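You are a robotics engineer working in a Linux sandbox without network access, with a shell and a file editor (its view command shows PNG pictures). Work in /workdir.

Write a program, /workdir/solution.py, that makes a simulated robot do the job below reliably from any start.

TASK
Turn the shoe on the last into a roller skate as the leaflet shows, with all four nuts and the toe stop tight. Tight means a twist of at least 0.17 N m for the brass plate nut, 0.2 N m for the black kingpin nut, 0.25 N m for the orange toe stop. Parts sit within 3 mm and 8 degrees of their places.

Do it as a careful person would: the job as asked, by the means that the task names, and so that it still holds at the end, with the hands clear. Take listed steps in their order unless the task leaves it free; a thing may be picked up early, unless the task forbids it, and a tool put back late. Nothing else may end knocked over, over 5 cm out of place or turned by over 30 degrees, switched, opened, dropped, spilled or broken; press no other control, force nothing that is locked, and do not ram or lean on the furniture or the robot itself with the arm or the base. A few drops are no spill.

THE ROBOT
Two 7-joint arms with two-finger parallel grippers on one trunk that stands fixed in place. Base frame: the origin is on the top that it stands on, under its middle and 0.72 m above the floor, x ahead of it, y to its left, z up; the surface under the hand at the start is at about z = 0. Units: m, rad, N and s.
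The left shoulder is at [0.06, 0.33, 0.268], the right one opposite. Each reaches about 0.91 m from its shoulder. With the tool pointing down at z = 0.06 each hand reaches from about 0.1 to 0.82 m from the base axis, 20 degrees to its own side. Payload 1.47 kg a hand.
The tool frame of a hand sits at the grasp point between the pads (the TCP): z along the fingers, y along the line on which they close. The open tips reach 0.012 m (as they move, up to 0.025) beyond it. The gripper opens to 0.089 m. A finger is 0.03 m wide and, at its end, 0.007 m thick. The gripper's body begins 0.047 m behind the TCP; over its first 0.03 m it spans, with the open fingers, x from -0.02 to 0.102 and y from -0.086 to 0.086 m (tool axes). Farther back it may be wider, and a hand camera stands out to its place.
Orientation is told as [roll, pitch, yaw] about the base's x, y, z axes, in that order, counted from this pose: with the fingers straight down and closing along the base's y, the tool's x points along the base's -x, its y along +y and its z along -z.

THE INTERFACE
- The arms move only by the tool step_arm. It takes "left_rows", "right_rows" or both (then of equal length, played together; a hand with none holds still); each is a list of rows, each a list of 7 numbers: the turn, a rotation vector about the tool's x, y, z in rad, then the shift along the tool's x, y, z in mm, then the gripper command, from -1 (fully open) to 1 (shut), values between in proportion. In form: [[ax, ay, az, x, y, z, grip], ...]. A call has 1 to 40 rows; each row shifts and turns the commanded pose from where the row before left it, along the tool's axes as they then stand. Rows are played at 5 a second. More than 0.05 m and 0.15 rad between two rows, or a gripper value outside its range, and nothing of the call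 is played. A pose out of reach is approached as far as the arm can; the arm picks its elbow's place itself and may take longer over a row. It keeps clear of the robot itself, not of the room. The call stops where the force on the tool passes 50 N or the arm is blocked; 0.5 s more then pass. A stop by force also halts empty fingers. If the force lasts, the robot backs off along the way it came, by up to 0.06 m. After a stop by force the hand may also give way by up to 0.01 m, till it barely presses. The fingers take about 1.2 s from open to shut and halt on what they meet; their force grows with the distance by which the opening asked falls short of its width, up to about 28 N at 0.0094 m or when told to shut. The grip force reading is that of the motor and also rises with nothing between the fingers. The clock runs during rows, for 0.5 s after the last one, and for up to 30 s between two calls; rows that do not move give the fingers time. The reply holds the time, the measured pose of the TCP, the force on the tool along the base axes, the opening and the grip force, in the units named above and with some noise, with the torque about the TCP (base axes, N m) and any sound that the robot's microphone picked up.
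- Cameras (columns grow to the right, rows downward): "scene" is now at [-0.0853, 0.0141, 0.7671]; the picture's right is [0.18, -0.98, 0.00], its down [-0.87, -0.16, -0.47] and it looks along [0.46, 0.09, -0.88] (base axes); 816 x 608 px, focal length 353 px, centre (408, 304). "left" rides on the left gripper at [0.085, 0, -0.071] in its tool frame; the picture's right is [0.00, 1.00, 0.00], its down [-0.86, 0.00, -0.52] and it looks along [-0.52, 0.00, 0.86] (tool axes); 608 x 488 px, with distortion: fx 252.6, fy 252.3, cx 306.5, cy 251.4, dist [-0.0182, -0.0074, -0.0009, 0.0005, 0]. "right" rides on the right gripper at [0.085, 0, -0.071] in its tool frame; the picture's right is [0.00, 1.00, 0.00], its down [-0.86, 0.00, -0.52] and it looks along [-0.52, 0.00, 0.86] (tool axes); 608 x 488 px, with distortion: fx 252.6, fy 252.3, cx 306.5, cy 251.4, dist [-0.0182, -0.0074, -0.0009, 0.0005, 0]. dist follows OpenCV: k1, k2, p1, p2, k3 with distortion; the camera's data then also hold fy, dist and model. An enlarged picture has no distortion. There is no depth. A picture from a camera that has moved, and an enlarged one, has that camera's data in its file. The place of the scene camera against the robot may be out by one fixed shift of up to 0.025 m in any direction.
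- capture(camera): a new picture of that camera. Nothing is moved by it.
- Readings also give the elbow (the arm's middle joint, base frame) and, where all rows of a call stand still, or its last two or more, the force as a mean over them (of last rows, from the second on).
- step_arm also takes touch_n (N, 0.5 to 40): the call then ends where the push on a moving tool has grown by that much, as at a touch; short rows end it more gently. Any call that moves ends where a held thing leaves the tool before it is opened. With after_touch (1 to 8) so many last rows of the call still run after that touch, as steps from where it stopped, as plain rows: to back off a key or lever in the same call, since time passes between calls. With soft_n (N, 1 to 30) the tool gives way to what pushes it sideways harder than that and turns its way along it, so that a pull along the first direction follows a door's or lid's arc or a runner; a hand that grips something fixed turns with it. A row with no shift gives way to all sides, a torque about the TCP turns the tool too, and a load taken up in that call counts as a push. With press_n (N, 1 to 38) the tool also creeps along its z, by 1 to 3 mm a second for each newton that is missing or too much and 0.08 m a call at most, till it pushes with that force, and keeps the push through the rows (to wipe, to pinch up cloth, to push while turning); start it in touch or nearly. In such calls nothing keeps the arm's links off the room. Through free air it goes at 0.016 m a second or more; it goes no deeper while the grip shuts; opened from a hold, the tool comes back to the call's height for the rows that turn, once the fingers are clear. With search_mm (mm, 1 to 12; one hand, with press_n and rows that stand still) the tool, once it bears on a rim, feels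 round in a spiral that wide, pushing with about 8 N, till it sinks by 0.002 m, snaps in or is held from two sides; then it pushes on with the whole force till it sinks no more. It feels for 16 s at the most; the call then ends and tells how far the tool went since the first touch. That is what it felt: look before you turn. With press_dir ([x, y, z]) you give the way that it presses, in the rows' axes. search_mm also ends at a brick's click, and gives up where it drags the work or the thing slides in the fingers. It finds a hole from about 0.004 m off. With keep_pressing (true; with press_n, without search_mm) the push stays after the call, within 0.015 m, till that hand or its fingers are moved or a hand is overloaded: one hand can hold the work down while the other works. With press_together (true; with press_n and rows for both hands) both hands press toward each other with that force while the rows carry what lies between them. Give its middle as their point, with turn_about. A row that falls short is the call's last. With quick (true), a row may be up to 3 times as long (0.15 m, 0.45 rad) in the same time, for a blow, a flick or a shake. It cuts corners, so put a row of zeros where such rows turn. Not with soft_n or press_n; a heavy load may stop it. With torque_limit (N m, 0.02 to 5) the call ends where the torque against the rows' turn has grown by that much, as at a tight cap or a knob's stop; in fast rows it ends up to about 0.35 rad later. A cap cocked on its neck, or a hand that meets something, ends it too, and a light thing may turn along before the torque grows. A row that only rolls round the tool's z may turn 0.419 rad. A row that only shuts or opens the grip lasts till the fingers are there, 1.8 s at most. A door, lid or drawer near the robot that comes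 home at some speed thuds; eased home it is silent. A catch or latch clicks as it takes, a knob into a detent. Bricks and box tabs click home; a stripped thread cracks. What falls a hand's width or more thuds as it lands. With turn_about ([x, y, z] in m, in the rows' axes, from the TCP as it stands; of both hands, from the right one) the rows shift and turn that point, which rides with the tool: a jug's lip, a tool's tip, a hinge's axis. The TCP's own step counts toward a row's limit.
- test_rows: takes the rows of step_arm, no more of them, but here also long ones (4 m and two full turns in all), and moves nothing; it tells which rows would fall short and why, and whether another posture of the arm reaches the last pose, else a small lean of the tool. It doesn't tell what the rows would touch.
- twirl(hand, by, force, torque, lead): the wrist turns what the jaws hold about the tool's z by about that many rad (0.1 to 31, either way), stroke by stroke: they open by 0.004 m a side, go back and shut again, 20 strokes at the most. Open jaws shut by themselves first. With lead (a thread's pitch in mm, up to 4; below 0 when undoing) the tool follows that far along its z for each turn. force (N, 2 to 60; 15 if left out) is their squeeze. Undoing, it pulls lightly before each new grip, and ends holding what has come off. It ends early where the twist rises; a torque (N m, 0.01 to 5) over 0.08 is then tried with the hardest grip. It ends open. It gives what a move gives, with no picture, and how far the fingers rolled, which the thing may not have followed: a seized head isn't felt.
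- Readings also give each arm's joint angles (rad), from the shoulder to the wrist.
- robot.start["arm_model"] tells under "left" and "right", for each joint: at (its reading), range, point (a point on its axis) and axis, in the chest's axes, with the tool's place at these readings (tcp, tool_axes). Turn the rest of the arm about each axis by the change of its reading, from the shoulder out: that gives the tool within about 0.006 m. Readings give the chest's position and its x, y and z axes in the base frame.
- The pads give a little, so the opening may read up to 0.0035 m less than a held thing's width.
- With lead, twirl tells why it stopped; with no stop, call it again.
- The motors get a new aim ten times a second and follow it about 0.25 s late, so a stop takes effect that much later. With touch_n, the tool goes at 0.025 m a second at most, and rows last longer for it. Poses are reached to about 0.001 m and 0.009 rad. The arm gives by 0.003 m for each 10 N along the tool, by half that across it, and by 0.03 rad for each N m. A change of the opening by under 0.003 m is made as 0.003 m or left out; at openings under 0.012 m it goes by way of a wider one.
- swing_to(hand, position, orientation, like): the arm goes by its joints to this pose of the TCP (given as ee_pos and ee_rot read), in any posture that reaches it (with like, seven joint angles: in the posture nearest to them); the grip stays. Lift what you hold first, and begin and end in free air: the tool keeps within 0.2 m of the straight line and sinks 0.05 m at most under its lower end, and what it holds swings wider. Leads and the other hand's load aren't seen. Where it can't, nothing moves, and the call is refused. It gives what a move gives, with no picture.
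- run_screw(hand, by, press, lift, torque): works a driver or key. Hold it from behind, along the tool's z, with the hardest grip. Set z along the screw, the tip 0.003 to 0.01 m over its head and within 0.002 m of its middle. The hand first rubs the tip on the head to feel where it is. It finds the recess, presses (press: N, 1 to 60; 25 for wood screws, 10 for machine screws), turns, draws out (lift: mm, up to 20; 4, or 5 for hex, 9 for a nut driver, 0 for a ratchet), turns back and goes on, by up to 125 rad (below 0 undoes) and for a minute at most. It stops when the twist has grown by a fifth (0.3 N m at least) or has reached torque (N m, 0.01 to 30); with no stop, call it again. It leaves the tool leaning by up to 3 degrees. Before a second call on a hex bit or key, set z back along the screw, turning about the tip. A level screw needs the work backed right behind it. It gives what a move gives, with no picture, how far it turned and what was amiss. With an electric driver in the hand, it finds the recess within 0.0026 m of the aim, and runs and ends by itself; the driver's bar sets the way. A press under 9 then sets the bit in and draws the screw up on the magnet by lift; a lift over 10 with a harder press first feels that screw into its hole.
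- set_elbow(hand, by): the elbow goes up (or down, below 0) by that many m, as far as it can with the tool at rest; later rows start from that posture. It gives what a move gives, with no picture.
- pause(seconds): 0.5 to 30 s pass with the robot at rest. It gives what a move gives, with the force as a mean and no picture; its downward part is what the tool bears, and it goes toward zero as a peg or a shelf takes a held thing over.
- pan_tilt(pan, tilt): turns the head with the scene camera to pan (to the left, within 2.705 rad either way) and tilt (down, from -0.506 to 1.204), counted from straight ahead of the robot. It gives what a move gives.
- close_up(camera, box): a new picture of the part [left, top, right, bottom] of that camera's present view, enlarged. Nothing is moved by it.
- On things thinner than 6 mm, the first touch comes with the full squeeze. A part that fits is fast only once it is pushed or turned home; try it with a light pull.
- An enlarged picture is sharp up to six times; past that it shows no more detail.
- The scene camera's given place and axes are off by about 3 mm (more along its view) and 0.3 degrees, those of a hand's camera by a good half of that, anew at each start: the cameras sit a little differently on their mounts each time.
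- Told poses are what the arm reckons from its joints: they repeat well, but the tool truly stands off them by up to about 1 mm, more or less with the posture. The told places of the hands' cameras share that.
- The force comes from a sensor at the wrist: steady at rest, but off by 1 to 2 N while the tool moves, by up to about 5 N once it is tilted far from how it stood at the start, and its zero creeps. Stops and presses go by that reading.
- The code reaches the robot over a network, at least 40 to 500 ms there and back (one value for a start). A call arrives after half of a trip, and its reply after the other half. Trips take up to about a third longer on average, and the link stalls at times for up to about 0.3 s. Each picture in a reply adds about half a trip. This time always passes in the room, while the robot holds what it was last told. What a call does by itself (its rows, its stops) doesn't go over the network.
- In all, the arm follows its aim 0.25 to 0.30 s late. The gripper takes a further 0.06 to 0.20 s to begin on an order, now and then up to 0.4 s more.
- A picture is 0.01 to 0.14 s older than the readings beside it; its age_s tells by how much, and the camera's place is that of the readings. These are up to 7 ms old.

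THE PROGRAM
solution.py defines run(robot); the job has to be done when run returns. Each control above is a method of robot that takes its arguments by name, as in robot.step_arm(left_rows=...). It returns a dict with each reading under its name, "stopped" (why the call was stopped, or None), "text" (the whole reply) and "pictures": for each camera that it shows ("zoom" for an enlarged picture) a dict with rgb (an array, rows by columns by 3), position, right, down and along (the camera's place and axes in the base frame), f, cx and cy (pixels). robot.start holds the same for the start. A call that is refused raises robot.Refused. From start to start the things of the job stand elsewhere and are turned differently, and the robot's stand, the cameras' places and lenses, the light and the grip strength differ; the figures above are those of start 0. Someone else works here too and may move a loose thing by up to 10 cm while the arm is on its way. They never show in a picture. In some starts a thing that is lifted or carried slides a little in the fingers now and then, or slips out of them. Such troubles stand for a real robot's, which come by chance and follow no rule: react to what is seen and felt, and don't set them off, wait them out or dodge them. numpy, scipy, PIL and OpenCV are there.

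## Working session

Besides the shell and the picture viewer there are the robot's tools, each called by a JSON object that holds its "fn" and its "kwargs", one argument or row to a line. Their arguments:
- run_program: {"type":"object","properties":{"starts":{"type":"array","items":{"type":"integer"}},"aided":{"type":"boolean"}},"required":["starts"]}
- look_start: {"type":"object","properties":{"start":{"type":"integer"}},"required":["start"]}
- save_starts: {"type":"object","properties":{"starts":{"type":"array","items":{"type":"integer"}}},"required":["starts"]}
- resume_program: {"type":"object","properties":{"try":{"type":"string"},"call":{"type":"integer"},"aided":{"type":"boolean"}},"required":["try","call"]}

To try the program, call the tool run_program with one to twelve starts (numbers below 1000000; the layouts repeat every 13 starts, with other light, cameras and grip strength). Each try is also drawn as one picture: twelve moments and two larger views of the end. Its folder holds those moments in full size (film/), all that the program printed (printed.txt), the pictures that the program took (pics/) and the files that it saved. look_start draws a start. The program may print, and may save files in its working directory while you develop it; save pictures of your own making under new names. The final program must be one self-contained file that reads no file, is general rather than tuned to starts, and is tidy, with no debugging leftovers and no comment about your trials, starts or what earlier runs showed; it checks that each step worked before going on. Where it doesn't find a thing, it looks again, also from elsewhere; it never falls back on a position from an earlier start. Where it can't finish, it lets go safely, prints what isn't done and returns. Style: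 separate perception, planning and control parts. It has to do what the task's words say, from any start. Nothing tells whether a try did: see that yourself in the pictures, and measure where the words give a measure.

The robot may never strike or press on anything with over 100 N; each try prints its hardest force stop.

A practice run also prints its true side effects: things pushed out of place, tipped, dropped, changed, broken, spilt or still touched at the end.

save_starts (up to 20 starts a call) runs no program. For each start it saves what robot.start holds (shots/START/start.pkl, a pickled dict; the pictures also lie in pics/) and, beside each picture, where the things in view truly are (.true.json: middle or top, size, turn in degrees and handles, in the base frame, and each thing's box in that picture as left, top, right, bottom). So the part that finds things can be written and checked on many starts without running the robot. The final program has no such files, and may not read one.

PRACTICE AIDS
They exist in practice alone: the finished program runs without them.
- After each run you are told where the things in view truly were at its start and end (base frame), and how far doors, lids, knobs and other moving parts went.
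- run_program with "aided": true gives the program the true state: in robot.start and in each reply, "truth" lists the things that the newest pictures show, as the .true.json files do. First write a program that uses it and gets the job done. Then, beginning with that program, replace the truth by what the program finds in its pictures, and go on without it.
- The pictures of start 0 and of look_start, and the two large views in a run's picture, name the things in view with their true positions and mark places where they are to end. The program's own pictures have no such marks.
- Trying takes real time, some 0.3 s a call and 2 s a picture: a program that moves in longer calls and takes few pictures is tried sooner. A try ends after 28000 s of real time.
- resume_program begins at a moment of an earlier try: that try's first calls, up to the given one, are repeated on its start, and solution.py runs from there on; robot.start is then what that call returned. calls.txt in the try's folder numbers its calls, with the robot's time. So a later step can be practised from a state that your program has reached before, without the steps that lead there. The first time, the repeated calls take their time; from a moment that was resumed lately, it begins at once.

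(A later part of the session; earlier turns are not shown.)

```bash
cd /workdir; cat src/d_motion.py src/f_arm.py
```

```text
# =================================================================================================
# Planning: the arm's postures, the free room, and ways through it
# =================================================================================================

class Kinematics:
    """Where a seven-joint arm's tool is for given joint angles, and the other way round."""

    def __init__(self, model, chest):
        self.zero = np.array(model["at"])
        self.low, self.high = np.array(model["range"]).T
        self.points = carry(chest, 1000 * np.array(model["point"]))
        self.axes = unit(model["axis"]) @ chest[:3, :3].T
        tool = shift(*(1000 * np.array(model["tcp"])))
        tool[:3, :3] = Rotation.from_matrix(np.array(model["tool_axes"]).T).as_matrix()
        self.tool = chest @ tool
        self.shoulder = self.points[0]
        self.sense = np.sign(self.axes[0, 2])

    def forward(self, joints):
        """The tool's pose, and a point on each joint's axis and its direction."""
        rotation, offset = np.eye(3), np.zeros(3)
        points, axes = np.empty((2, 7, 3))
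        for i, change in enumerate(joints - self.zero):
            points[i], axes[i] = rotation @ self.points[i] + offset, rotation @ self.axes[i]
            rotation = rotation @ cv2.Rodrigues(change * self.axes[i])[0]
            offset = points[i] - rotation @ self.points[i]
        pose = shift(*offset)
        pose[:3, :3] = rotation
        return pose @ self.tool, points, axes

    def solve(self, goal, joints, keep_swivel=False):
        """The joint angles near the given ones that bring the tool to a pose, or None."""
        joints = np.array(joints, float)
        for _ in range(25):
            pose, points, axes = self.forward(joints)
            error = np.r_[(goal - pose)[:3, 3] / 300, rotation_vector(goal @ inverse(pose))]
            if length(error) < 3e-4:
                return joints
            jacobian = np.vstack([np.cross(axes, pose[:3, 3] - points).T / 300, axes.T])
            jacobian[:, 2] *= not keep_swivel
            change = jacobian.T @ np.linalg.solve(jacobian @ jacobian.T + 1e-3 * np.eye(6), error)
            joints += change / max(1, np.abs(change).max() / 0.5)
            joints[:6] = np.clip(joints, self.low, self.high)[:6]
        return None

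    def slack(self, joints):
        """How far the joints are from the ends of their ranges."""
        return min((joints - self.low).min(), (self.high - joints).min())

    def bearing(self, place):
        return np.arctan2(*(place - self.shoulder)[1::-1])

    def posture(self, goal, swivels=(0.0,)):
        """Elbow-up joint angles for a tool pose that leave every joint some play, or None."""
        bearing = self.bearing(carry(goal, (0, 0, -240)))
        roll = (bearing - np.arctan2(-goal[1, 0], -goal[0, 0])) % (2 * np.pi) - np.pi
        for swivel in swivels:
            guess = [self.sense * bearing - swivel, -0.3, swivel, 2.4, 0, 1.0, self.sense * roll]
            joints = self.solve(goal, guess, keep_swivel=True)
            if joints is not None:
                joints[6] = (joints[6] + np.pi) % (2 * np.pi) - np.pi
                if self.slack(joints) > 0.06 and abs(joints[4]) < 2.0:
                    return joints
        return None

    def follow(self, joints, goal):
        """The joint angles after a straight move to a pose, or None if a joint runs out."""
        start = self.forward(joints)[0]
        steps = 1 + int(gap_between(start, goal)[0] / 30)
        turning = rotation_vector(inverse(start) @ goal)
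        for share in np.arange(1, steps + 1) / steps:
            place = start[:3, 3] + share * (goal - start)[:3, 3]
            after = self.solve(moved_to(start @ spin(share * turning), place), joints)
            if after is None or self.slack(after) < 0.02 or np.abs(after - joints).max() > 0.6:
                return None
            joints = after
        return joints

    def raised(self, joints, height):
        """A posture above the given one with the tool upright and the wrist rolled alike."""
        place = place_of(self.forward(joints)[0])
        bearing = self.bearing(place)
        radius = np.clip(length((place - self.shoulder)[:2]), 260, 560)
        place = self.shoulder * (1, 1, 0) + (radius * np.cos(bearing), radius * np.sin(bearing), height)
        yaw = bearing - np.pi - self.sense * np.clip(joints[6], -2.9, 2.9)
        return self.posture(shift(*place) @ spin(yaw * Z) @ DOWN)


def post(place, radius, top):
    return Shape(tube(2 * radius, 0, top, shift(*place[:2])), step=10).skin


def load_box(part, held):
    """The box, in the tool's frame, around a part that is held at a pose."""
    points = carry(held, part.shape.skin)
    return Box(*zip(points.min(0), points.max(0)))


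class Room:
    """Everything that the hand must keep clear of, as points, above the table and the board."""

    def __init__(self, shoe, posts, things):
        self.to_shoe = inverse(shoe)
        fixed = [carry(shoe, shape.skin) for shape in (SHOE, STUDS, STANDS)]
        self.points = np.concatenate([*fixed, *posts, *(carry(pose, shape.skin) for shape, pose in things)])

    def on_board(self, points, margin=0.0):
        x, y = np.moveaxis(carry(self.to_shoe, points), -1, 0)[:2]
        return ((x > BOARD_X[0] - margin) & (x < BOARD_X[1] + margin)
                & (y > BOARD_Y[0] - margin) & (y < BOARD_Y[1] + margin))

    def height_of(self, points, margin=1.0):
        """How far the lowest of some points is above the board or the table."""
        return (points[:, 2] - np.where(self.on_board(points, margin), BOARD_TOP, TABLE_TOP)).min()

    def clearance(self, boxes, tool, sweep=np.zeros(3), enough=30.0):
        """The least distance to the things from boxes on the tool, while it shifts along its axes."""
        low = np.array([box.low for box in boxes]) + np.minimum(sweep, 0)
        high = np.array([box.high for box in boxes]) + np.maximum(sweep, 0)
        points = carry(inverse(tool), self.points)
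        points = points[((points > low.min(0) - enough) & (points < high.max(0) + enough)).all(1), None]
        gaps = np.maximum(np.maximum(low - points, points - high), 0)
        return np.sqrt(np.einsum("ijk,ijk->ij", gaps, gaps).min(initial=enough ** 2))

    def arm_clearance(self, arm, joints, boxes):
        """The least distance from the hand and the forearm to anything, the floor included."""
        tool, points, _ = arm.forward(joints)
        forearm = np.linspace(points[3], points[5], 5)
        links = length(self.points[::3, None] - forearm).min() - 60
        corners = np.array([list(itertools.product(*zip(box.low, box.high))) for box in boxes]).reshape(-1, 3)
        return min(self.clearance(boxes, tool), links, self.height_of(carry(tool, corners), 10))

    def sees(self, eye, target):
        """Whether nothing tall stands between an eye and a target."""
        offsets = self.points[self.points[:, 2] > target[2] + 45] - target
        line = unit(eye - target)
        offsets = offsets[offsets @ line < length(eye - target)]
        return length(np.cross(offsets, line)).min(initial=np.inf) > 16


TRAVEL_HEIGHT = 300.0


def routes(room, arm, start, goal, boxes):
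    """Lists of postures that lead by joint moves from start to goal, the best first."""
    def clearance(a, b):
        steps = 2 + int(max(np.abs(b - a)[:6].max() / 0.06, abs(b - a)[6] / 0.2))
        return min(room.arm_clearance(arm, joints, boxes) for joints in np.linspace(a, b, steps))

    wanted = min(18.0, *(0.85 * room.arm_clearance(arm, end, boxes) for end in (start, goal)))
    up, over = arm.raised(start, TRAVEL_HEIGHT), arm.raised(goal, TRAVEL_HEIGHT)
    unrolled = None if over is None else arm.raised(np.r_[start[:6], over[6]], TRAVEL_HEIGHT)
    second_best = []
    for vias in ([], [up], [over], [up, over], [up, unrolled, over]):
        if all(via is not None for via in vias):
            route = [*vias, goal]
            least = min(clearance(a, b) for a, b in zip([start, *vias], route))
            if least >= max(wanted, 4):
                yield route
            elif least >= 4:
                second_best.append((-least, len(second_best), route))
    yield from (route for *_, route in sorted(second_best))


def travel_time(start, goal):
    return max(np.abs(goal - start)[:6].max(), 0.5 * abs(goal - start)[6])


def viewpoints(room, arm, joints, target, height, boxes):
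    """Postures from which the hand's camera looks down at a target, the handiest first."""
    for extra, aside in ((0, 0), (0, 45), (60, 20), (60, 85), (130, 20), (130, 110)):
        found = []
        for yaw in range(0, 360, 20):
            eye = shift(*target) @ shift(z=height + extra) @ turn(Z, yaw) @ DOWN @ shift(aside)
            tool = eye @ shift(*-CAMERA_PLACE)
            if room.clearance(boxes, tool) >= 22 and room.sees(place_of(eye), target):
                posture = arm.posture(tool)
                if posture is not None:
                    found.append(posture)
        yield from sorted(found, key=lambda posture: travel_time(joints, posture))[:3]


# =================================================================================================
# Control: one arm
# =================================================================================================

class Arm:
    """Moves one arm and reads it, in mm and in poses."""

    def __init__(self, robot, side):
        self.robot, self.side, self.reply = robot, side, robot.start
        chest = shift(*(1000 * np.array(robot.start["chest position"])))
        chest[:3, :3] = np.array(robot.start["chest axes"]).T
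        self.kinematics = Kinematics(robot.start["arm_model"][side], chest)
        self.aim = self.tool                    # the commanded pose
        self.opening = self.width               # the commanded opening
        self.camera_error = np.zeros(3)         # in the tool's frame

    def read(self, name):
        return np.array(self.reply[f"{self.side}_{name}"], float)

    @property
    def tool(self):
        pose = shift(*(1000 * self.read("ee_pos")))
        pose[:3, :3] = Rotation.from_euler("xyz", self.read("ee_rot")).as_matrix()
        return pose @ DOWN

    @property
    def joints(self):
        return self.read("joint angles")

    @property
    def width(self):
        return 1000 * float(self.read("grip_width"))

    def row(self, change=np.eye(4)):
        grip = np.clip(1 - 2 * self.opening / WIDEST_OPENING, -1, 1)
        return [float(value) for value in (*rotation_vector(change), *change[:3, 3], grip)]

    def rows_to(self, goal, step=35.0, turning=0.13):
        """Rows for a straight move from the commanded pose."""
        vector = rotation_vector(inverse(self.aim) @ goal)
        count = max(1, int(np.ceil(max(gap_between(self.aim, goal)[0] / step, length(vector) / turning))))
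        poses = [moved_to(self.aim @ spin(share * vector), self.aim[:3, 3] + share * (goal - self.aim)[:3, 3])
                 for share in np.linspace(0, 1, count + 1)]
        return [self.row(inverse(a) @ b) for a, b in zip(poses, poses[1:])]

    def play(self, rows, **options):
        """Plays rows and returns why they were stopped, or None."""
        for first in range(0, len(rows), 40):
            batch = rows[first:first + 40]
            self.reply = self.robot.step_arm(**{f"{self.side}_rows": batch}, **options)
            if self.reply["stopped"] or "press_n" in options:
                self.aim = self.tool
                return self.reply["stopped"]
            for row in batch:
                self.aim = self.aim @ shift(*row[3:6]) @ spin(row[:3])
        return None

    def move(self, goal, step=35.0, **options):
        return self.play(self.rows_to(goal, step), **options)

    def settle(self, goal, within=0.35):
        """Moves to a pose and takes out what the arm's friction leaves of the way."""
        stopped = self.move(goal, 15)
        for _ in range(3):
            error = (goal - self.tool)[:3, 3]
            if stopped or length(error[:2]) < within:
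                break
            stopped = self.move(shift(*error) @ self.aim)
        return stopped

    def grip(self, opening):
        self.opening = opening
        self.play([self.row()])

    def swing(self, joints):
        """Goes to a posture by the joints; False if the robot will not."""
        goal = self.kinematics.forward(joints)[0]
        orientation = Rotation.from_matrix((goal @ DOWN)[:3, :3]).as_euler("xyz")
        try:
            self.reply = self.robot.swing_to(hand=self.side, position=(place_of(goal) / 1000).tolist(),
                                             orientation=orientation.tolist(), like=joints.tolist())
        except self.robot.Refused:
            return False
        self.aim = self.tool if self.reply["stopped"] else goal
        return not self.reply["stopped"]
```

```bash
cd /workdir; cat dev/fake.py; cat dev/collect.py; cat dev/data.py
```

```text
"""kinematic stand-in for dry runs"""
import pickle,json,glob,numpy as np,copy
from scipy.spatial.transform import Rotation as Rot
class Fake:
    class Refused(Exception): pass
    def __init__(s,S,n):
        s.S=S; s.start=pickle.load(open(f'/workdir/shots/{n}/start.pkl','rb')); th={}
        for f in glob.glob(f'/workdir/shots/{n}/pics/*.true.json'):
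            for t in json.load(open(f))['things']: th[t['name'],tuple(t['centre'])]=t
        s.start['truth']=list(th.values()); s.r=dict(s.start)
        s.k={a:S.Arm(s,a).kinematics for a in ('left','right')}
    def set(s,a,q):
        T=s.k[a].forward(q)[0]; s.r=dict(s.r); s.r[a+'_joint angles']=list(q); s.r[a+'_ee_pos']=list(T[:3,3]/1000); s.r[a+'_ee_rot']=list(Rot.from_matrix((T@s.S.DOWN)[:3,:3]).as_euler('xyz')); s.r['t']+=2; return s.r
    def swing_to(s,hand,position,orientation,like): return s.set(hand,np.array(like))
    def step_arm(s,**k): return s.r
    def test_rows(s,**k): return s.r
    def capture(s,camera): return s.r
    def close_up(s,camera,box): r=dict(s.r); r['pictures']={'zoom':r['pictures'][camera]}; return r

import builtins, json, time
LOG=open('log.txt','w')
def log(*a): builtins.print(*a,file=LOG,flush=True)
META=[]
def zoom(robot,a,X,half,tag):
    T=a.tool; d=carry(inverse(T),X)-CAMERA_PLACE
    z=d@[-0.519,0,0.855]; u=306.5+252.6*d[1]/z; v=251.4+252.3*(d@[-0.855,0,-0.519])/z
    h=max(252.6*half/z,41); w=h*608/488
    u=np.clip(u,w,608-w); v=np.clip(v,h,488-h)
    r=robot.close_up(camera=a.side,box=[int(u-w),int(v-h),int(u+w),int(v+h)]); note(a,tag,r,'zoom')
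def note(a,tag,r,cam):
    META.append(dict(tag=tag,cam=cam,side=a.side,tool=a.tool.tolist(),w=a.width,truth=r.get('truth'),pos=np.array(r['pictures'][cam]['position']).tolist()))
    json.dump(META,open('meta.json','w'))
    return r
def wide(robot,a,tag): return note(a,tag,robot.capture(camera=a.side),a.side)
def go(room,a,q):
    boxes=hand_shape(round(a.opening),round(a.opening)).solids
    for route in routes(room,a.kinematics,a.joints,q,boxes):
        t=a.reply['t']
        if all(a.swing(v) for v in route):
            log(a.side,'went',len(route),place_of(a.tool).round(),q.round(2),'off',np.abs(a.joints-q).max().round(3),np.round(gap_between(a.tool,a.aim),2),'t',a.reply['t']); return True
        log('refused/stopped',a.reply['stopped'])
    log('no route',q.round(2)); return False
def run(robot):
    arms={s:Arm(robot,s) for s in ('left','right')}; L,R=arms.values()
    truth={}
    def take(r):
        for t in r['truth']: truth[t['name'],tuple(np.round(np.array(t['centre'])*50))]=t
    take(robot.start)
    c=[t for t in truth.values() if t['name']=='skate shoe'][0]['centre']
    shoe=shift(c[0]*1000,c[1]*1000-16,151)@turn(Z,90)
    posts=[post((0,0),55,700)]+[post(a.kinematics.shoulder,55,330) for a in arms.values()]
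    room=Room(shoe,posts[:1],[])
    def at(a,p,yaw):
        q=a.kinematics.posture(shift(*p)@turn(Z,yaw)@DOWN)
        if q is None: log('no posture',p,yaw); return False
        return go(room,a,q)
    P=place_of(shoe)
    at(R,(290,-280,330),-25); take(wide(robot,R,'survey')); at(R,(400,-250,330),-90); take(wide(robot,R,'survey')); at(R,(330,-430,330),-120); take(wide(robot,R,'survey'))
    at(L,(290,300,330),25); take(wide(robot,L,'survey')); at(L,(400,330,330),90); take(wide(robot,L,'survey'))
    at(L,(430,P[1],330),0); take(wide(robot,L,'survey'));  at(L,(210,P[1]+40,330),0); take(wide(robot,L,'survey'))
    at(L,(330,430,330),120); take(wide(robot,L,'survey'))
    take(note(L,'scene',robot.capture(camera='scene'),'scene'))
    for a,yaws in ((L,(0,90,180,270)),(R,(-270,-180,-90,0))):
        at(a,P+(0,60 if a is L else -60,170),0 if a is L else -180); take(wide(robot,a,'shoe'))
        for yaw in yaws:
            at(a,P+(0,0,75),yaw); zoom(robot,a,P+(0,0,9),36,'studs')
        at(a,(330,430 if a is L else -430,330),120 if a is L else -120)
    things=[]
    for t in truth.values():
        if t['name']!='skate shoe':
            s=np.array(t['size'])*500
            things.append((Shape(Box((-s[0],s[0]),(-s[1],s[1]),(-s[2],s[2])),step=4),shift(*np.array(t['centre'])*1000)@turn(Z,t['yaw'])))
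    room=Room(shoe,posts[:1],things)
    rng=np.random.default_rng(int(robot.start['left_ee_pos'][0]*1e4))
    for a in (L,R):
        a.grip(36); boxes=hand_shape(36,36).solids
        for t in sorted(truth.values(),key=lambda t:t['centre'][1]):
            p=np.array(t['centre'])*1000
            if t['name']=='skate shoe' or (p[1]>-60)!=(a is L): continue
            big='truck'==t['name'][-5:] or 'plate'==t['name'][-5:]
            half=135 if 'plate'==t['name'][-5:] else 85 if big else 40
            log(t['name'],p); t0=time.process_time()
            for q in viewpoints(room,a.kinematics,a.joints,p,200 if big else 170,boxes):
                if go(room,a,q): break
            else: log('no view'); continue
            log('cpu',round(time.process_time()-t0,2))
            wide(robot,a,t['name']); zoom(robot,a,p+rng.normal(0,2,3),half,t['name'])
            options=[]
            for yaw in range(0,360,15):
                if big and abs((yaw-t['yaw']-(0 if half>100 else 90)+90)%180-90)>8: continue
                for lean in (0,12,24):
                  for way in ((0,) if lean==0 else (-1,1)):
                    T=shift(*p)@turn(Z,yaw)@turn(Y,lean*way)@DOWN@shift(z=-100 if big else -85)
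                    if room.clearance(boxes,T)>20:
                        q=a.kinematics.posture(T)
                        if q is not None: options.append((lean/6+travel_time(a.joints,q)+rng.uniform(0,1),len(options),q))
            for _,_,q in sorted(options)[:2]:
                if go(room,a,q):
                    zoom(robot,a,p+rng.normal(0,1,3),half,t['name'])
                    r=robot.test_rows(**{a.side+'_rows':[[0,0,0,0,0,30,0]]*2}); log(r['text'][:300], {k:v for k,v in r.items() if k not in('text','pictures','truth')} if t['name'].startswith('green') else '')
                    break
            else: log('no second view')
        at(a,(330,430 if a is L else -430,330),120 if a is L else -120)
"""offline access to the data set"""
import glob,json,cv2,numpy as np,types,sys,time,pickle,os
def load_src():
    S=types.ModuleType('S'); sys.modules['S']=S
    for f in sorted(glob.glob('/workdir/src/*.py')): exec(compile(open(f).read(),f,'exec'),S.__dict__)
    return S
S=load_src()
def raw(f):
    d=json.load(open(f[:-4]+'.json')); d['rgb']=cv2.imread(f)[...,::-1].copy(); return d
STARTS=[13,14,15,16,17,18,19,20,21,22,24,25]
def entries(n):
    m=json.load(open(f'/workdir/runs/013_start{n}/meta.json'))
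    fs=sorted(f for f in glob.glob(f'/workdir/runs/013_start{n}/pics/*.png') if not f.split('/')[-1].startswith('000'))
    assert len(fs)==len(m)
    for e,f in zip(m,fs): e['file']=f; e['tool']=np.array(e['tool']); e['start']=n
    return m
CAL=pickle.load(open('/workdir/dev/cal.pkl','rb')) if os.path.exists('/workdir/dev/cal.pkl') else {}
TINT={}
def tint(n,side):
    if (n,side) not in TINT: TINT[n,side]=1.0; TINT[n,side]=S.board_tint(pic([e for e in entries(n) if e['side']==side and e['tag']=='shoe'][0]),S.Ground(shoe_of(n)))
    return TINT[n,side]
def pic(e,cal=True,screens=True):
    if e['cam']=='scene': return S.Picture(raw(e['file']))
    err=CAL.get((e['start'],e['side']),{'e':np.zeros(3)})['e'] if cal else np.zeros(3)
    w=round(e['w'])
    return S.Picture(raw(e['file']),e['tool'][:3,:3]@err,tint(e['start'],e['side']),[(S.hand_shape(w,w),e['tool'])]+([] if e['tag']=='studs' else [(S.SHOE,shoe_of(e['start']))]) if screens else [])
def draw(p,things,crop=None,size=400,col=(0,0,255)):
    im=np.clip(p.rgb[...,::-1],0,255).astype(np.uint8).copy()
    uv=[p.project(S.carry(T,p.edges_of(sh,T)[0])) for sh,T in things]
    al=np.concatenate(uv) if uv else np.zeros((0,2))
    if crop and len(al):
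        c=(al.min(0)+al.max(0))/2; h=(al.max(0)-al.min(0)).max()/2*crop
        k=size/(2*h); M=np.array([[k,0,size/2-k*c[0]],[0,k,size/2-k*c[1]]]); im=cv2.warpAffine(im,M,(size,size),flags=cv2.INTER_CUBIC); al=al@M[:,:2].T+M[:,2]
    for u in al: cv2.circle(im,(int(u[0]*8),int(u[1]*8)),7,col,-1,cv2.LINE_AA,3)
    return im
def sheet(ims,cols,out='/workdir/dev/m1.png',labels=None):
    H=max(i.shape[0] for i in ims);W=max(i.shape[1] for i in ims); rows=(len(ims)+cols-1)//cols
    M=np.zeros((rows*H,cols*W,3),np.uint8)
    for k,i in enumerate(ims):
        M[k//cols*H:k//cols*H+i.shape[0],k%cols*W:k%cols*W+i.shape[1]]=i
        if labels: cv2.putText(M,labels[k],(k%cols*W+3,k//cols*H+14),0,0.45,(255,0,255),1,cv2.LINE_AA)
    cv2.imwrite(out,M)
def shoe_of(n): return S.shift(267,34-(50 if n%13==11 else 0),151)@S.turn(S.Z,90)
NAMES={'brass plate nut':'BRASS','red truck cushion':'RED','white truck cushion':'WHITE','cushion retainer':'RETAINER','black kingpin nut':'BLACK','green toe spacer':'GREEN','orange toe stop':'TOE_STOP','skate truck':'TRUCK','blue skate plate':'PLATE'}
def groups(n):
    """per part: (truth, wide entry, zoom entries)"""
    out=[]
    for e in entries(n):
        if e['tag'] in NAMES:
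            if e['cam']!='zoom': out.append([None,e,[]])
            else: out[-1][2].append(e)
    for g in out:
        e=g[2][0]; p=pic(e)
        c=[t for t in e['truth'] if t['name']==e['tag']]
        if c: g[0]=min(c,key=lambda t:np.linalg.norm(p.project(np.array(t['centre'])*1000)-p.size/2))
    return [g for g in out if g[0] is not None and np.linalg.norm(pic(g[2][0]).project(np.array(g[0]['centre'])*1000)-(304,244))<200]
```

```bash
cd /workdir; cat dev/e7.py dev/e8.py; ls runs runs/011_start10 runs/012*; cat dev/t_find2.py dev/t_studs.py
```

```text
rad=np.radians
LOG=open('log.txt','w')
import builtins
def print(*a,**k): builtins.print(*a,file=LOG,flush=True)
def reach(w): return 0.0247-0.055+np.sqrt(0.055**2-(w/2-0.009)**2)
def extra(a): print('   >>',time.strftime('%X'),[l[:150] for l in a.r['text'].split('\n') if not l.startswith(('left_','right_','t:','chest','head','left joints','right joints'))])
def settle(a,p,R):
    for i in range(3):
        a.go(p,R,step=0.01)
        if np.linalg.norm(a.p[:2]-p[:2])<0.0004: break
def pick(a,xy,tipz,w,R,op=0.014,up=0.27):
    a.grip(w+op); swing(a,[*xy,0.25],R); z=tipz+reach(w)
    a.go([*xy,z+0.03],R); a.zoom([*xy,0.02],0.04); settle(a,np.array([*xy,z]),R); a.grip(0); a.show('held'); a.go([*xy,up],R); a.show('up')
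def put(a,xy,ztip,zseat,R,f=4,up=0.27,zoom=0.03):
    swing(a,[*xy,up],R); a.go([*xy,ztip+0.012],R); settle(a,np.array([*xy,ztip+0.005]),R)
    a.zoom(a.p+[0,0,-0.03],zoom)
    a.go([*xy,zseat-0.004],R,step=0.003,touch_n=f); a.show('down'); print('   want tip',ztip,'seat',zseat); extra(a)
    if a.p[2]>ztip-0.003:
        a.play([[0,0,0,0,0,0,1]]*5,press_n=6,search_mm=4); a.show('search'); extra(a)
        a.go([*a.p[:2],zseat-0.004],R,step=0.003,touch_n=f); a.show('down2')
    a.zoom(a.p+[0,0,-0.03],zoom)
def screw(a,w,tight):
    sg=1 if a.side=='right' else -1
    xy=a.p[:2]
    def j7(): return a.get('joint angles')[6]*sg
    def turn(by,g,lead,n=None,**k):
        n=n or int(np.ceil(abs(by)/0.41))
        return [[0,0,by/n,0,0,lead*by/n/6.283,g]]*n
    for s in range(16):
        a.play(turn(2.6-j7(),1,1.0),torque_limit=0.1); a.show('fwd'); extra(a)
        if a.r['stopped']: break
        g=g_of(w+0.005)
        a.play([[0,0,0,0,0,0,g]]+turn(-2.6-j7(),g,0)); a.show('back')
        d=a.R.T@np.r_[xy-a.p[:2],0]*1000
        a.play([[0,0,0,*d,g],[0,0,0,0,0,0,1]]); a.show('shut')
        if s%3==1: a.zoom(a.p+[0,0,-0.03],0.03)
    a.zoom(a.p+[0,0,-0.03],0.03)
    if j7()>1:
        g=g_of(w+0.005); a.play([[0,0,0,0,0,0,g]]+turn(-2,g,0)+[[0,0,0,0,0,0,1]]); a.show('regrip')
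    for i in range(14):
        a.play([[0,0,0.03 if i<8 else 0.1,0,0,0,1]]+[[0,0,0,0,0,0,1]]*2); a.show('more'); extra(a)
    a.grip(w+0.005); a.show('open'); a.go(a.p+[0,0,0.07]); a.zoom([*xy,0.18],0.05)
def run(robot):
    L=Arm(robot,'left'); Rr=Arm(robot,'right')
    lay={0.332:10,0.3658:3,0.3987:4}[robot.start['left_ee_pos'][0]]
    swing(Rr,[0.35,-0.3,0.3],down(rad(-180)))
    D=down(rad(90))
    pick(L,[0.412,0.045],0.0218,0.04,D)
    put(L,[0.267,0.048],0.1935,0.1754,D,f=6,zoom=0.06)
    L.grip(0.054); L.go([0.267,0.045,0.3],D)
    P=np.array([0.267,0.034]); u=np.array([0,1.])
    for yaw in (90,180,270):
        swing(L,[0.267,0.05,0.27],down(rad(yaw))); robot.capture(camera='left'); L.zoom([0.267,0.055,0.17],0.07)
    if lay==10:
        pick(L,[0.463,0.238],0.0175,0.021,D)
        put(L,P+0.021*u,0.169+0.0065+0.0247,0.185,D)
        screw(L,0.021,0.17)
    if lay==3:
        K=P-0.058*u
        pick(L,[0.464,0.175],0.016,0.024,D)
        put(L,K,0.208+0.005+0.0247,0.161+0.005+0.0247,D); L.grip(0.03); L.go([*K,0.28],D); L.zoom([*K,0.18],0.05)
        swing(L,[0.35,0.35,0.3],down(rad(180)))
        ax=np.array([np.cos(rad(101)),np.sin(rad(101))])
        G=down(rad(101-360))
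        pick(Rr,np.array([0.3185,-0.263])-0.014*ax,0.036,0.014,G,op=0.02,up=0.1)
        robot.capture(camera='right'); Rr.zoom(Rr.p+[0,0,-0.03],0.06)
        Rr.go(Rr.p+[0,0,0.2])
        # ring lies at 191 deg while tool yaw is 101: turn so that ring lies at +90 -> tool yaw 0-360
        G=down(rad(0))
        A=K-0.0245*u
        put(Rr,A-[0.014,0],0.208+0.010+0.0247,0.173+0.010+0.0247,G,f=5,up=0.3,zoom=0.06)
        Rr.grip(0.022); Rr.go(Rr.p+[0,0,0.08]); Rr.zoom([*K,0.18],0.07)
        swing(Rr,[0.35,-0.3,0.3],down(rad(-180)))
        E=down(rad(270))
        pick(L,[0.434,0.226],0.016,0.022,E)
        put(L,K,0.208+0.005+0.0247,0.178+0.005+0.0247,E); L.grip(0.028); L.go([*K,0.28],E); L.zoom([*K,0.19],0.05)
        pick(L,[0.287,0.369],0.0195,0.026,down(rad(180)))
        put(L,K,0.208+0.0005+0.0247,0.190+0.0005+0.0247,E); L.grip(0.032); L.go([*K,0.28],E); L.zoom([*K,0.19],0.05)
        pick(L,[0.402,0.372],0.017,0.025,E)
        put(L,K,0.208+0.006+0.0247,0.195+0.006+0.0247,E)
        screw(L,0.025,0.2)
    if lay==4:
        swing(L,[0.35,0.4,0.3],down(rad(180)))
        K=P+0.129*u; E=down(rad(-90))
        pick(Rr,[0.303,-0.241],0.015,0.022,E)
        put(Rr,K,0.178+0.004+0.0247,0.157+0.004+0.0247,E); Rr.grip(0.03); Rr.go([*K,0.28],E); Rr.zoom([*K,0.17],0.05)
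        pick(Rr,[0.442,-0.287],0.030,0.042,E,up=0.3)
        put(Rr,K,0.178+0.019+0.0235,0.167+0.019+0.0235,E,up=0.3,zoom=0.04)
        screw(Rr,0.042,0.25)
rad=np.radians
LOG=open('log.txt','w')
import builtins
def print(*a,**k): builtins.print(*a,file=LOG,flush=True)
def extra(a): print('   >>',[l[:400] for l in a.r['text'].split('\n') if not l.startswith(('left_','right_','t:','chest','head','left joints','right joints'))])
def brief(a,tag): print(tag,a.r['t'],'z',a.get('ee_pos'),'yaw',a.get('ee_rot')[2],'F',a.get('ft_force'),'Tz',a.get('wrist_torque')[2],'w',a.get('grip_width'),a.r['stopped'])
def run(robot):
    a=Arm(robot,'left'); a.g=1
    r=robot.close_up(camera='left',box=[250,220,350,300])
    print([t for t in r.get('truth',[]) if 'brass' in t['name']])
    xy=np.array([0.2675,0.0553])
    a.grip(0.025); a.go([*xy,0.192]); a.go([*xy,0.192],down(rad(120))); a.go([*xy,0.1835],down(rad(120)),step=0.004,touch_n=4); brief(a,'deep'); a.grip(0); brief(a,'shut')
    for i in range(22):
        a.play([[0,0,0.05,0,0,0,1]]+[[0,0,0,0,0,0,1]]); brief(a,'more')
    a.grip(0.025); a.go([*xy,0.1835],down(rad(120))); a.grip(0); brief(a,'regrip')
    for lim in (0.2,0.25,0.3):
        a.play([[0,0,0.04,0,0,0,1]]*25,torque_limit=lim); brief(a,f'lim{lim}'); extra(a)
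        a.r=robot.pause(seconds=0.5); brief(a,'pause')
        a.grip(0.025); a.go([*xy,0.1835],down(rad(120))); a.grip(0); brief(a,'regrip')
    a.r=robot.twirl(hand='left',by=0.6,force=60,torque=0.25,lead=1.0); brief(a,'twirl'); extra(a)
    a.grip(0.025); a.go([*xy,0.1835],down(rad(80))); a.grip(0); brief(a,'regrip')
    for i in range(16):
        a.play([[0,0,-0.04,0,0,0,1]]+[[0,0,0,0,0,0,1]]); brief(a,'undo')
    r=robot.close_up(camera='left',box=[250,220,350,300])
    print([t for t in r.get('truth',[]) if 'brass' in t['name']])
    a.grip(0.025); a.go([*xy,0.26])
runs:
002_start0
003_start0
004_start0
006_start2
007_start2
008_start10
009_start10
010_start0
010_start1
010_start5
010_start8
011_start10
011_start3
011_start4
012_start10
013_start13
013_start14
013_start15
013_start16
013_start17
013_start18
013_start19
013_start20
013_start21
013_start22
013_start24
013_start25

runs/011_start10:
calls.txt
film
film.png
log.txt
pics
printed.txt
solution.py

runs/012_start10:
calls.txt
film
film.png
log.txt
pics
printed.txt
solution.py
from data import *
np.set_printoptions(precision=2,suppress=True,linewidth=170)
ims=[];lab=[];true={};false=[]
for n in STARTS[::2]:
    E=entries(n); T=shoe_of(n); g=S.Ground(T)
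    for k,e in enumerate([e for e in E if e['tag']=='survey']):
        p=pic(e); v=S.TopView(p,S.carry(T,(16,-50,S.FLOOR+9)),530,2.0)
        v.shown&=g.over(S.BOARD,v.points,110)&(S.length((v.points-p.eye)[...,:2])<330)
        sc=S.spot_scores(v); cells=S.peaks_of(sc,0.04,11)
        sp=np.array([v.points[c] for c in cells]).reshape(-1,3); val=np.array([sc[c] for c in cells]); ok=p.shows(sp); sp,val=sp[ok],val[ok]
        used=np.zeros(len(sp),bool)
        for t in e['truth']:
            if t['name'] not in NAMES: continue
            P=getattr(S,NAMES[t['name']]); c=np.array(t['centre'])*1000; c2=p.onto_level(c,20)
            if P in S.RINGS:
                d=S.length(sp-c2); used|=d<12
                if p.shows(c[None]+(0,0,6))[0] and p.frames(c,15) and S.length((c-p.eye)[:2])<310: true.setdefault(P.name,[]).append(val[d<9].max(initial=0))
            else:
                loc=S.carry(S.inverse(S.shift(*c2)@S.turn(S.Z,t['yaw'])),sp); used|=(np.abs(loc[:,:2])<np.array(t['size'][:2])*500+12).all(1)
        for px in S.PEGS: used|=S.length(sp-S.carry(T,(*px,S.FLOOR+9)))<12
        false+=list(val[~used])
        im=np.clip(v.rgb[...,::-1],0,255).astype(np.uint8).copy()
        for s,x in zip(sp[~used],val[~used]): cv2.circle(im,tuple(map(int,v.cells(s))),10,(0,0,255) if x>0.08 else (255,0,0))
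        if n in (13,17) and k in (0,1,3,4,5,6): ims.append(im[:,130:400].transpose(1,0,2)[::-1,::-1].copy()); lab.append(f'{n} {k}')
for k,v in true.items(): print(k,len(v),np.sort(v)[:12],np.median(v))
print(len(false),[(th,(np.array(false)>th).sum()/48) for th in (.04,.05,.06,.08,.1,.12,.15)])
sheet(ims,3,labels=lab)
from data import *
np.set_printoptions(precision=2,suppress=True,linewidth=150)
ims=[];lab=[];cal={}
for n in STARTS:
    for side in ('left','right'):
        es=[e for e in entries(n) if e['tag']=='studs' and e['side']==side]; A=[];b=[];q=[];yaws=[]
        t=time.time()
        for e in es:
            p=pic(e,False); T=shoe_of(n)
            f=S.search_shape(S.STUDS,[T@S.turn(S.Z,a)@S.shift(z=dz) for a in (-2,0,2) for dz in (-3,0,3)],p,8,0.4)[0]
            f=S.fit_shape(S.STUDS,f.pose,[p],(10,10,10,.02,.02,5),0.8,prior=T)
            R=e['tool'][:3,:3]; A.append(np.c_[np.eye(3)[:,:2],-R]); b.append(f.pose[:3,3]-(0,0,151)); q.append(f.quality); yaws.append(S.heading_of(f.pose))
            if n in (13,14,15): ims.append(draw(p,[(S.STUDS,f.pose)],1.2,300)); lab.append(f'{n} {f.quality:.2f}')
        A=np.vstack(A);b=np.concatenate(b); x=np.linalg.lstsq(A,b,rcond=None)[0]
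        cal[n,side]=dict(e=x[2:],P=x[:2],yaw=np.mean(yaws))
        print(n,side,len(es),x,'res',np.abs(A@x-b).reshape(-1,3).max(0),np.array(q),np.array(yaws)-90,round(time.time()-t,2))
sheet(ims,6,labels=lab); pickle.dump(cal,open('/workdir/dev/cal.pkl','wb'))
```

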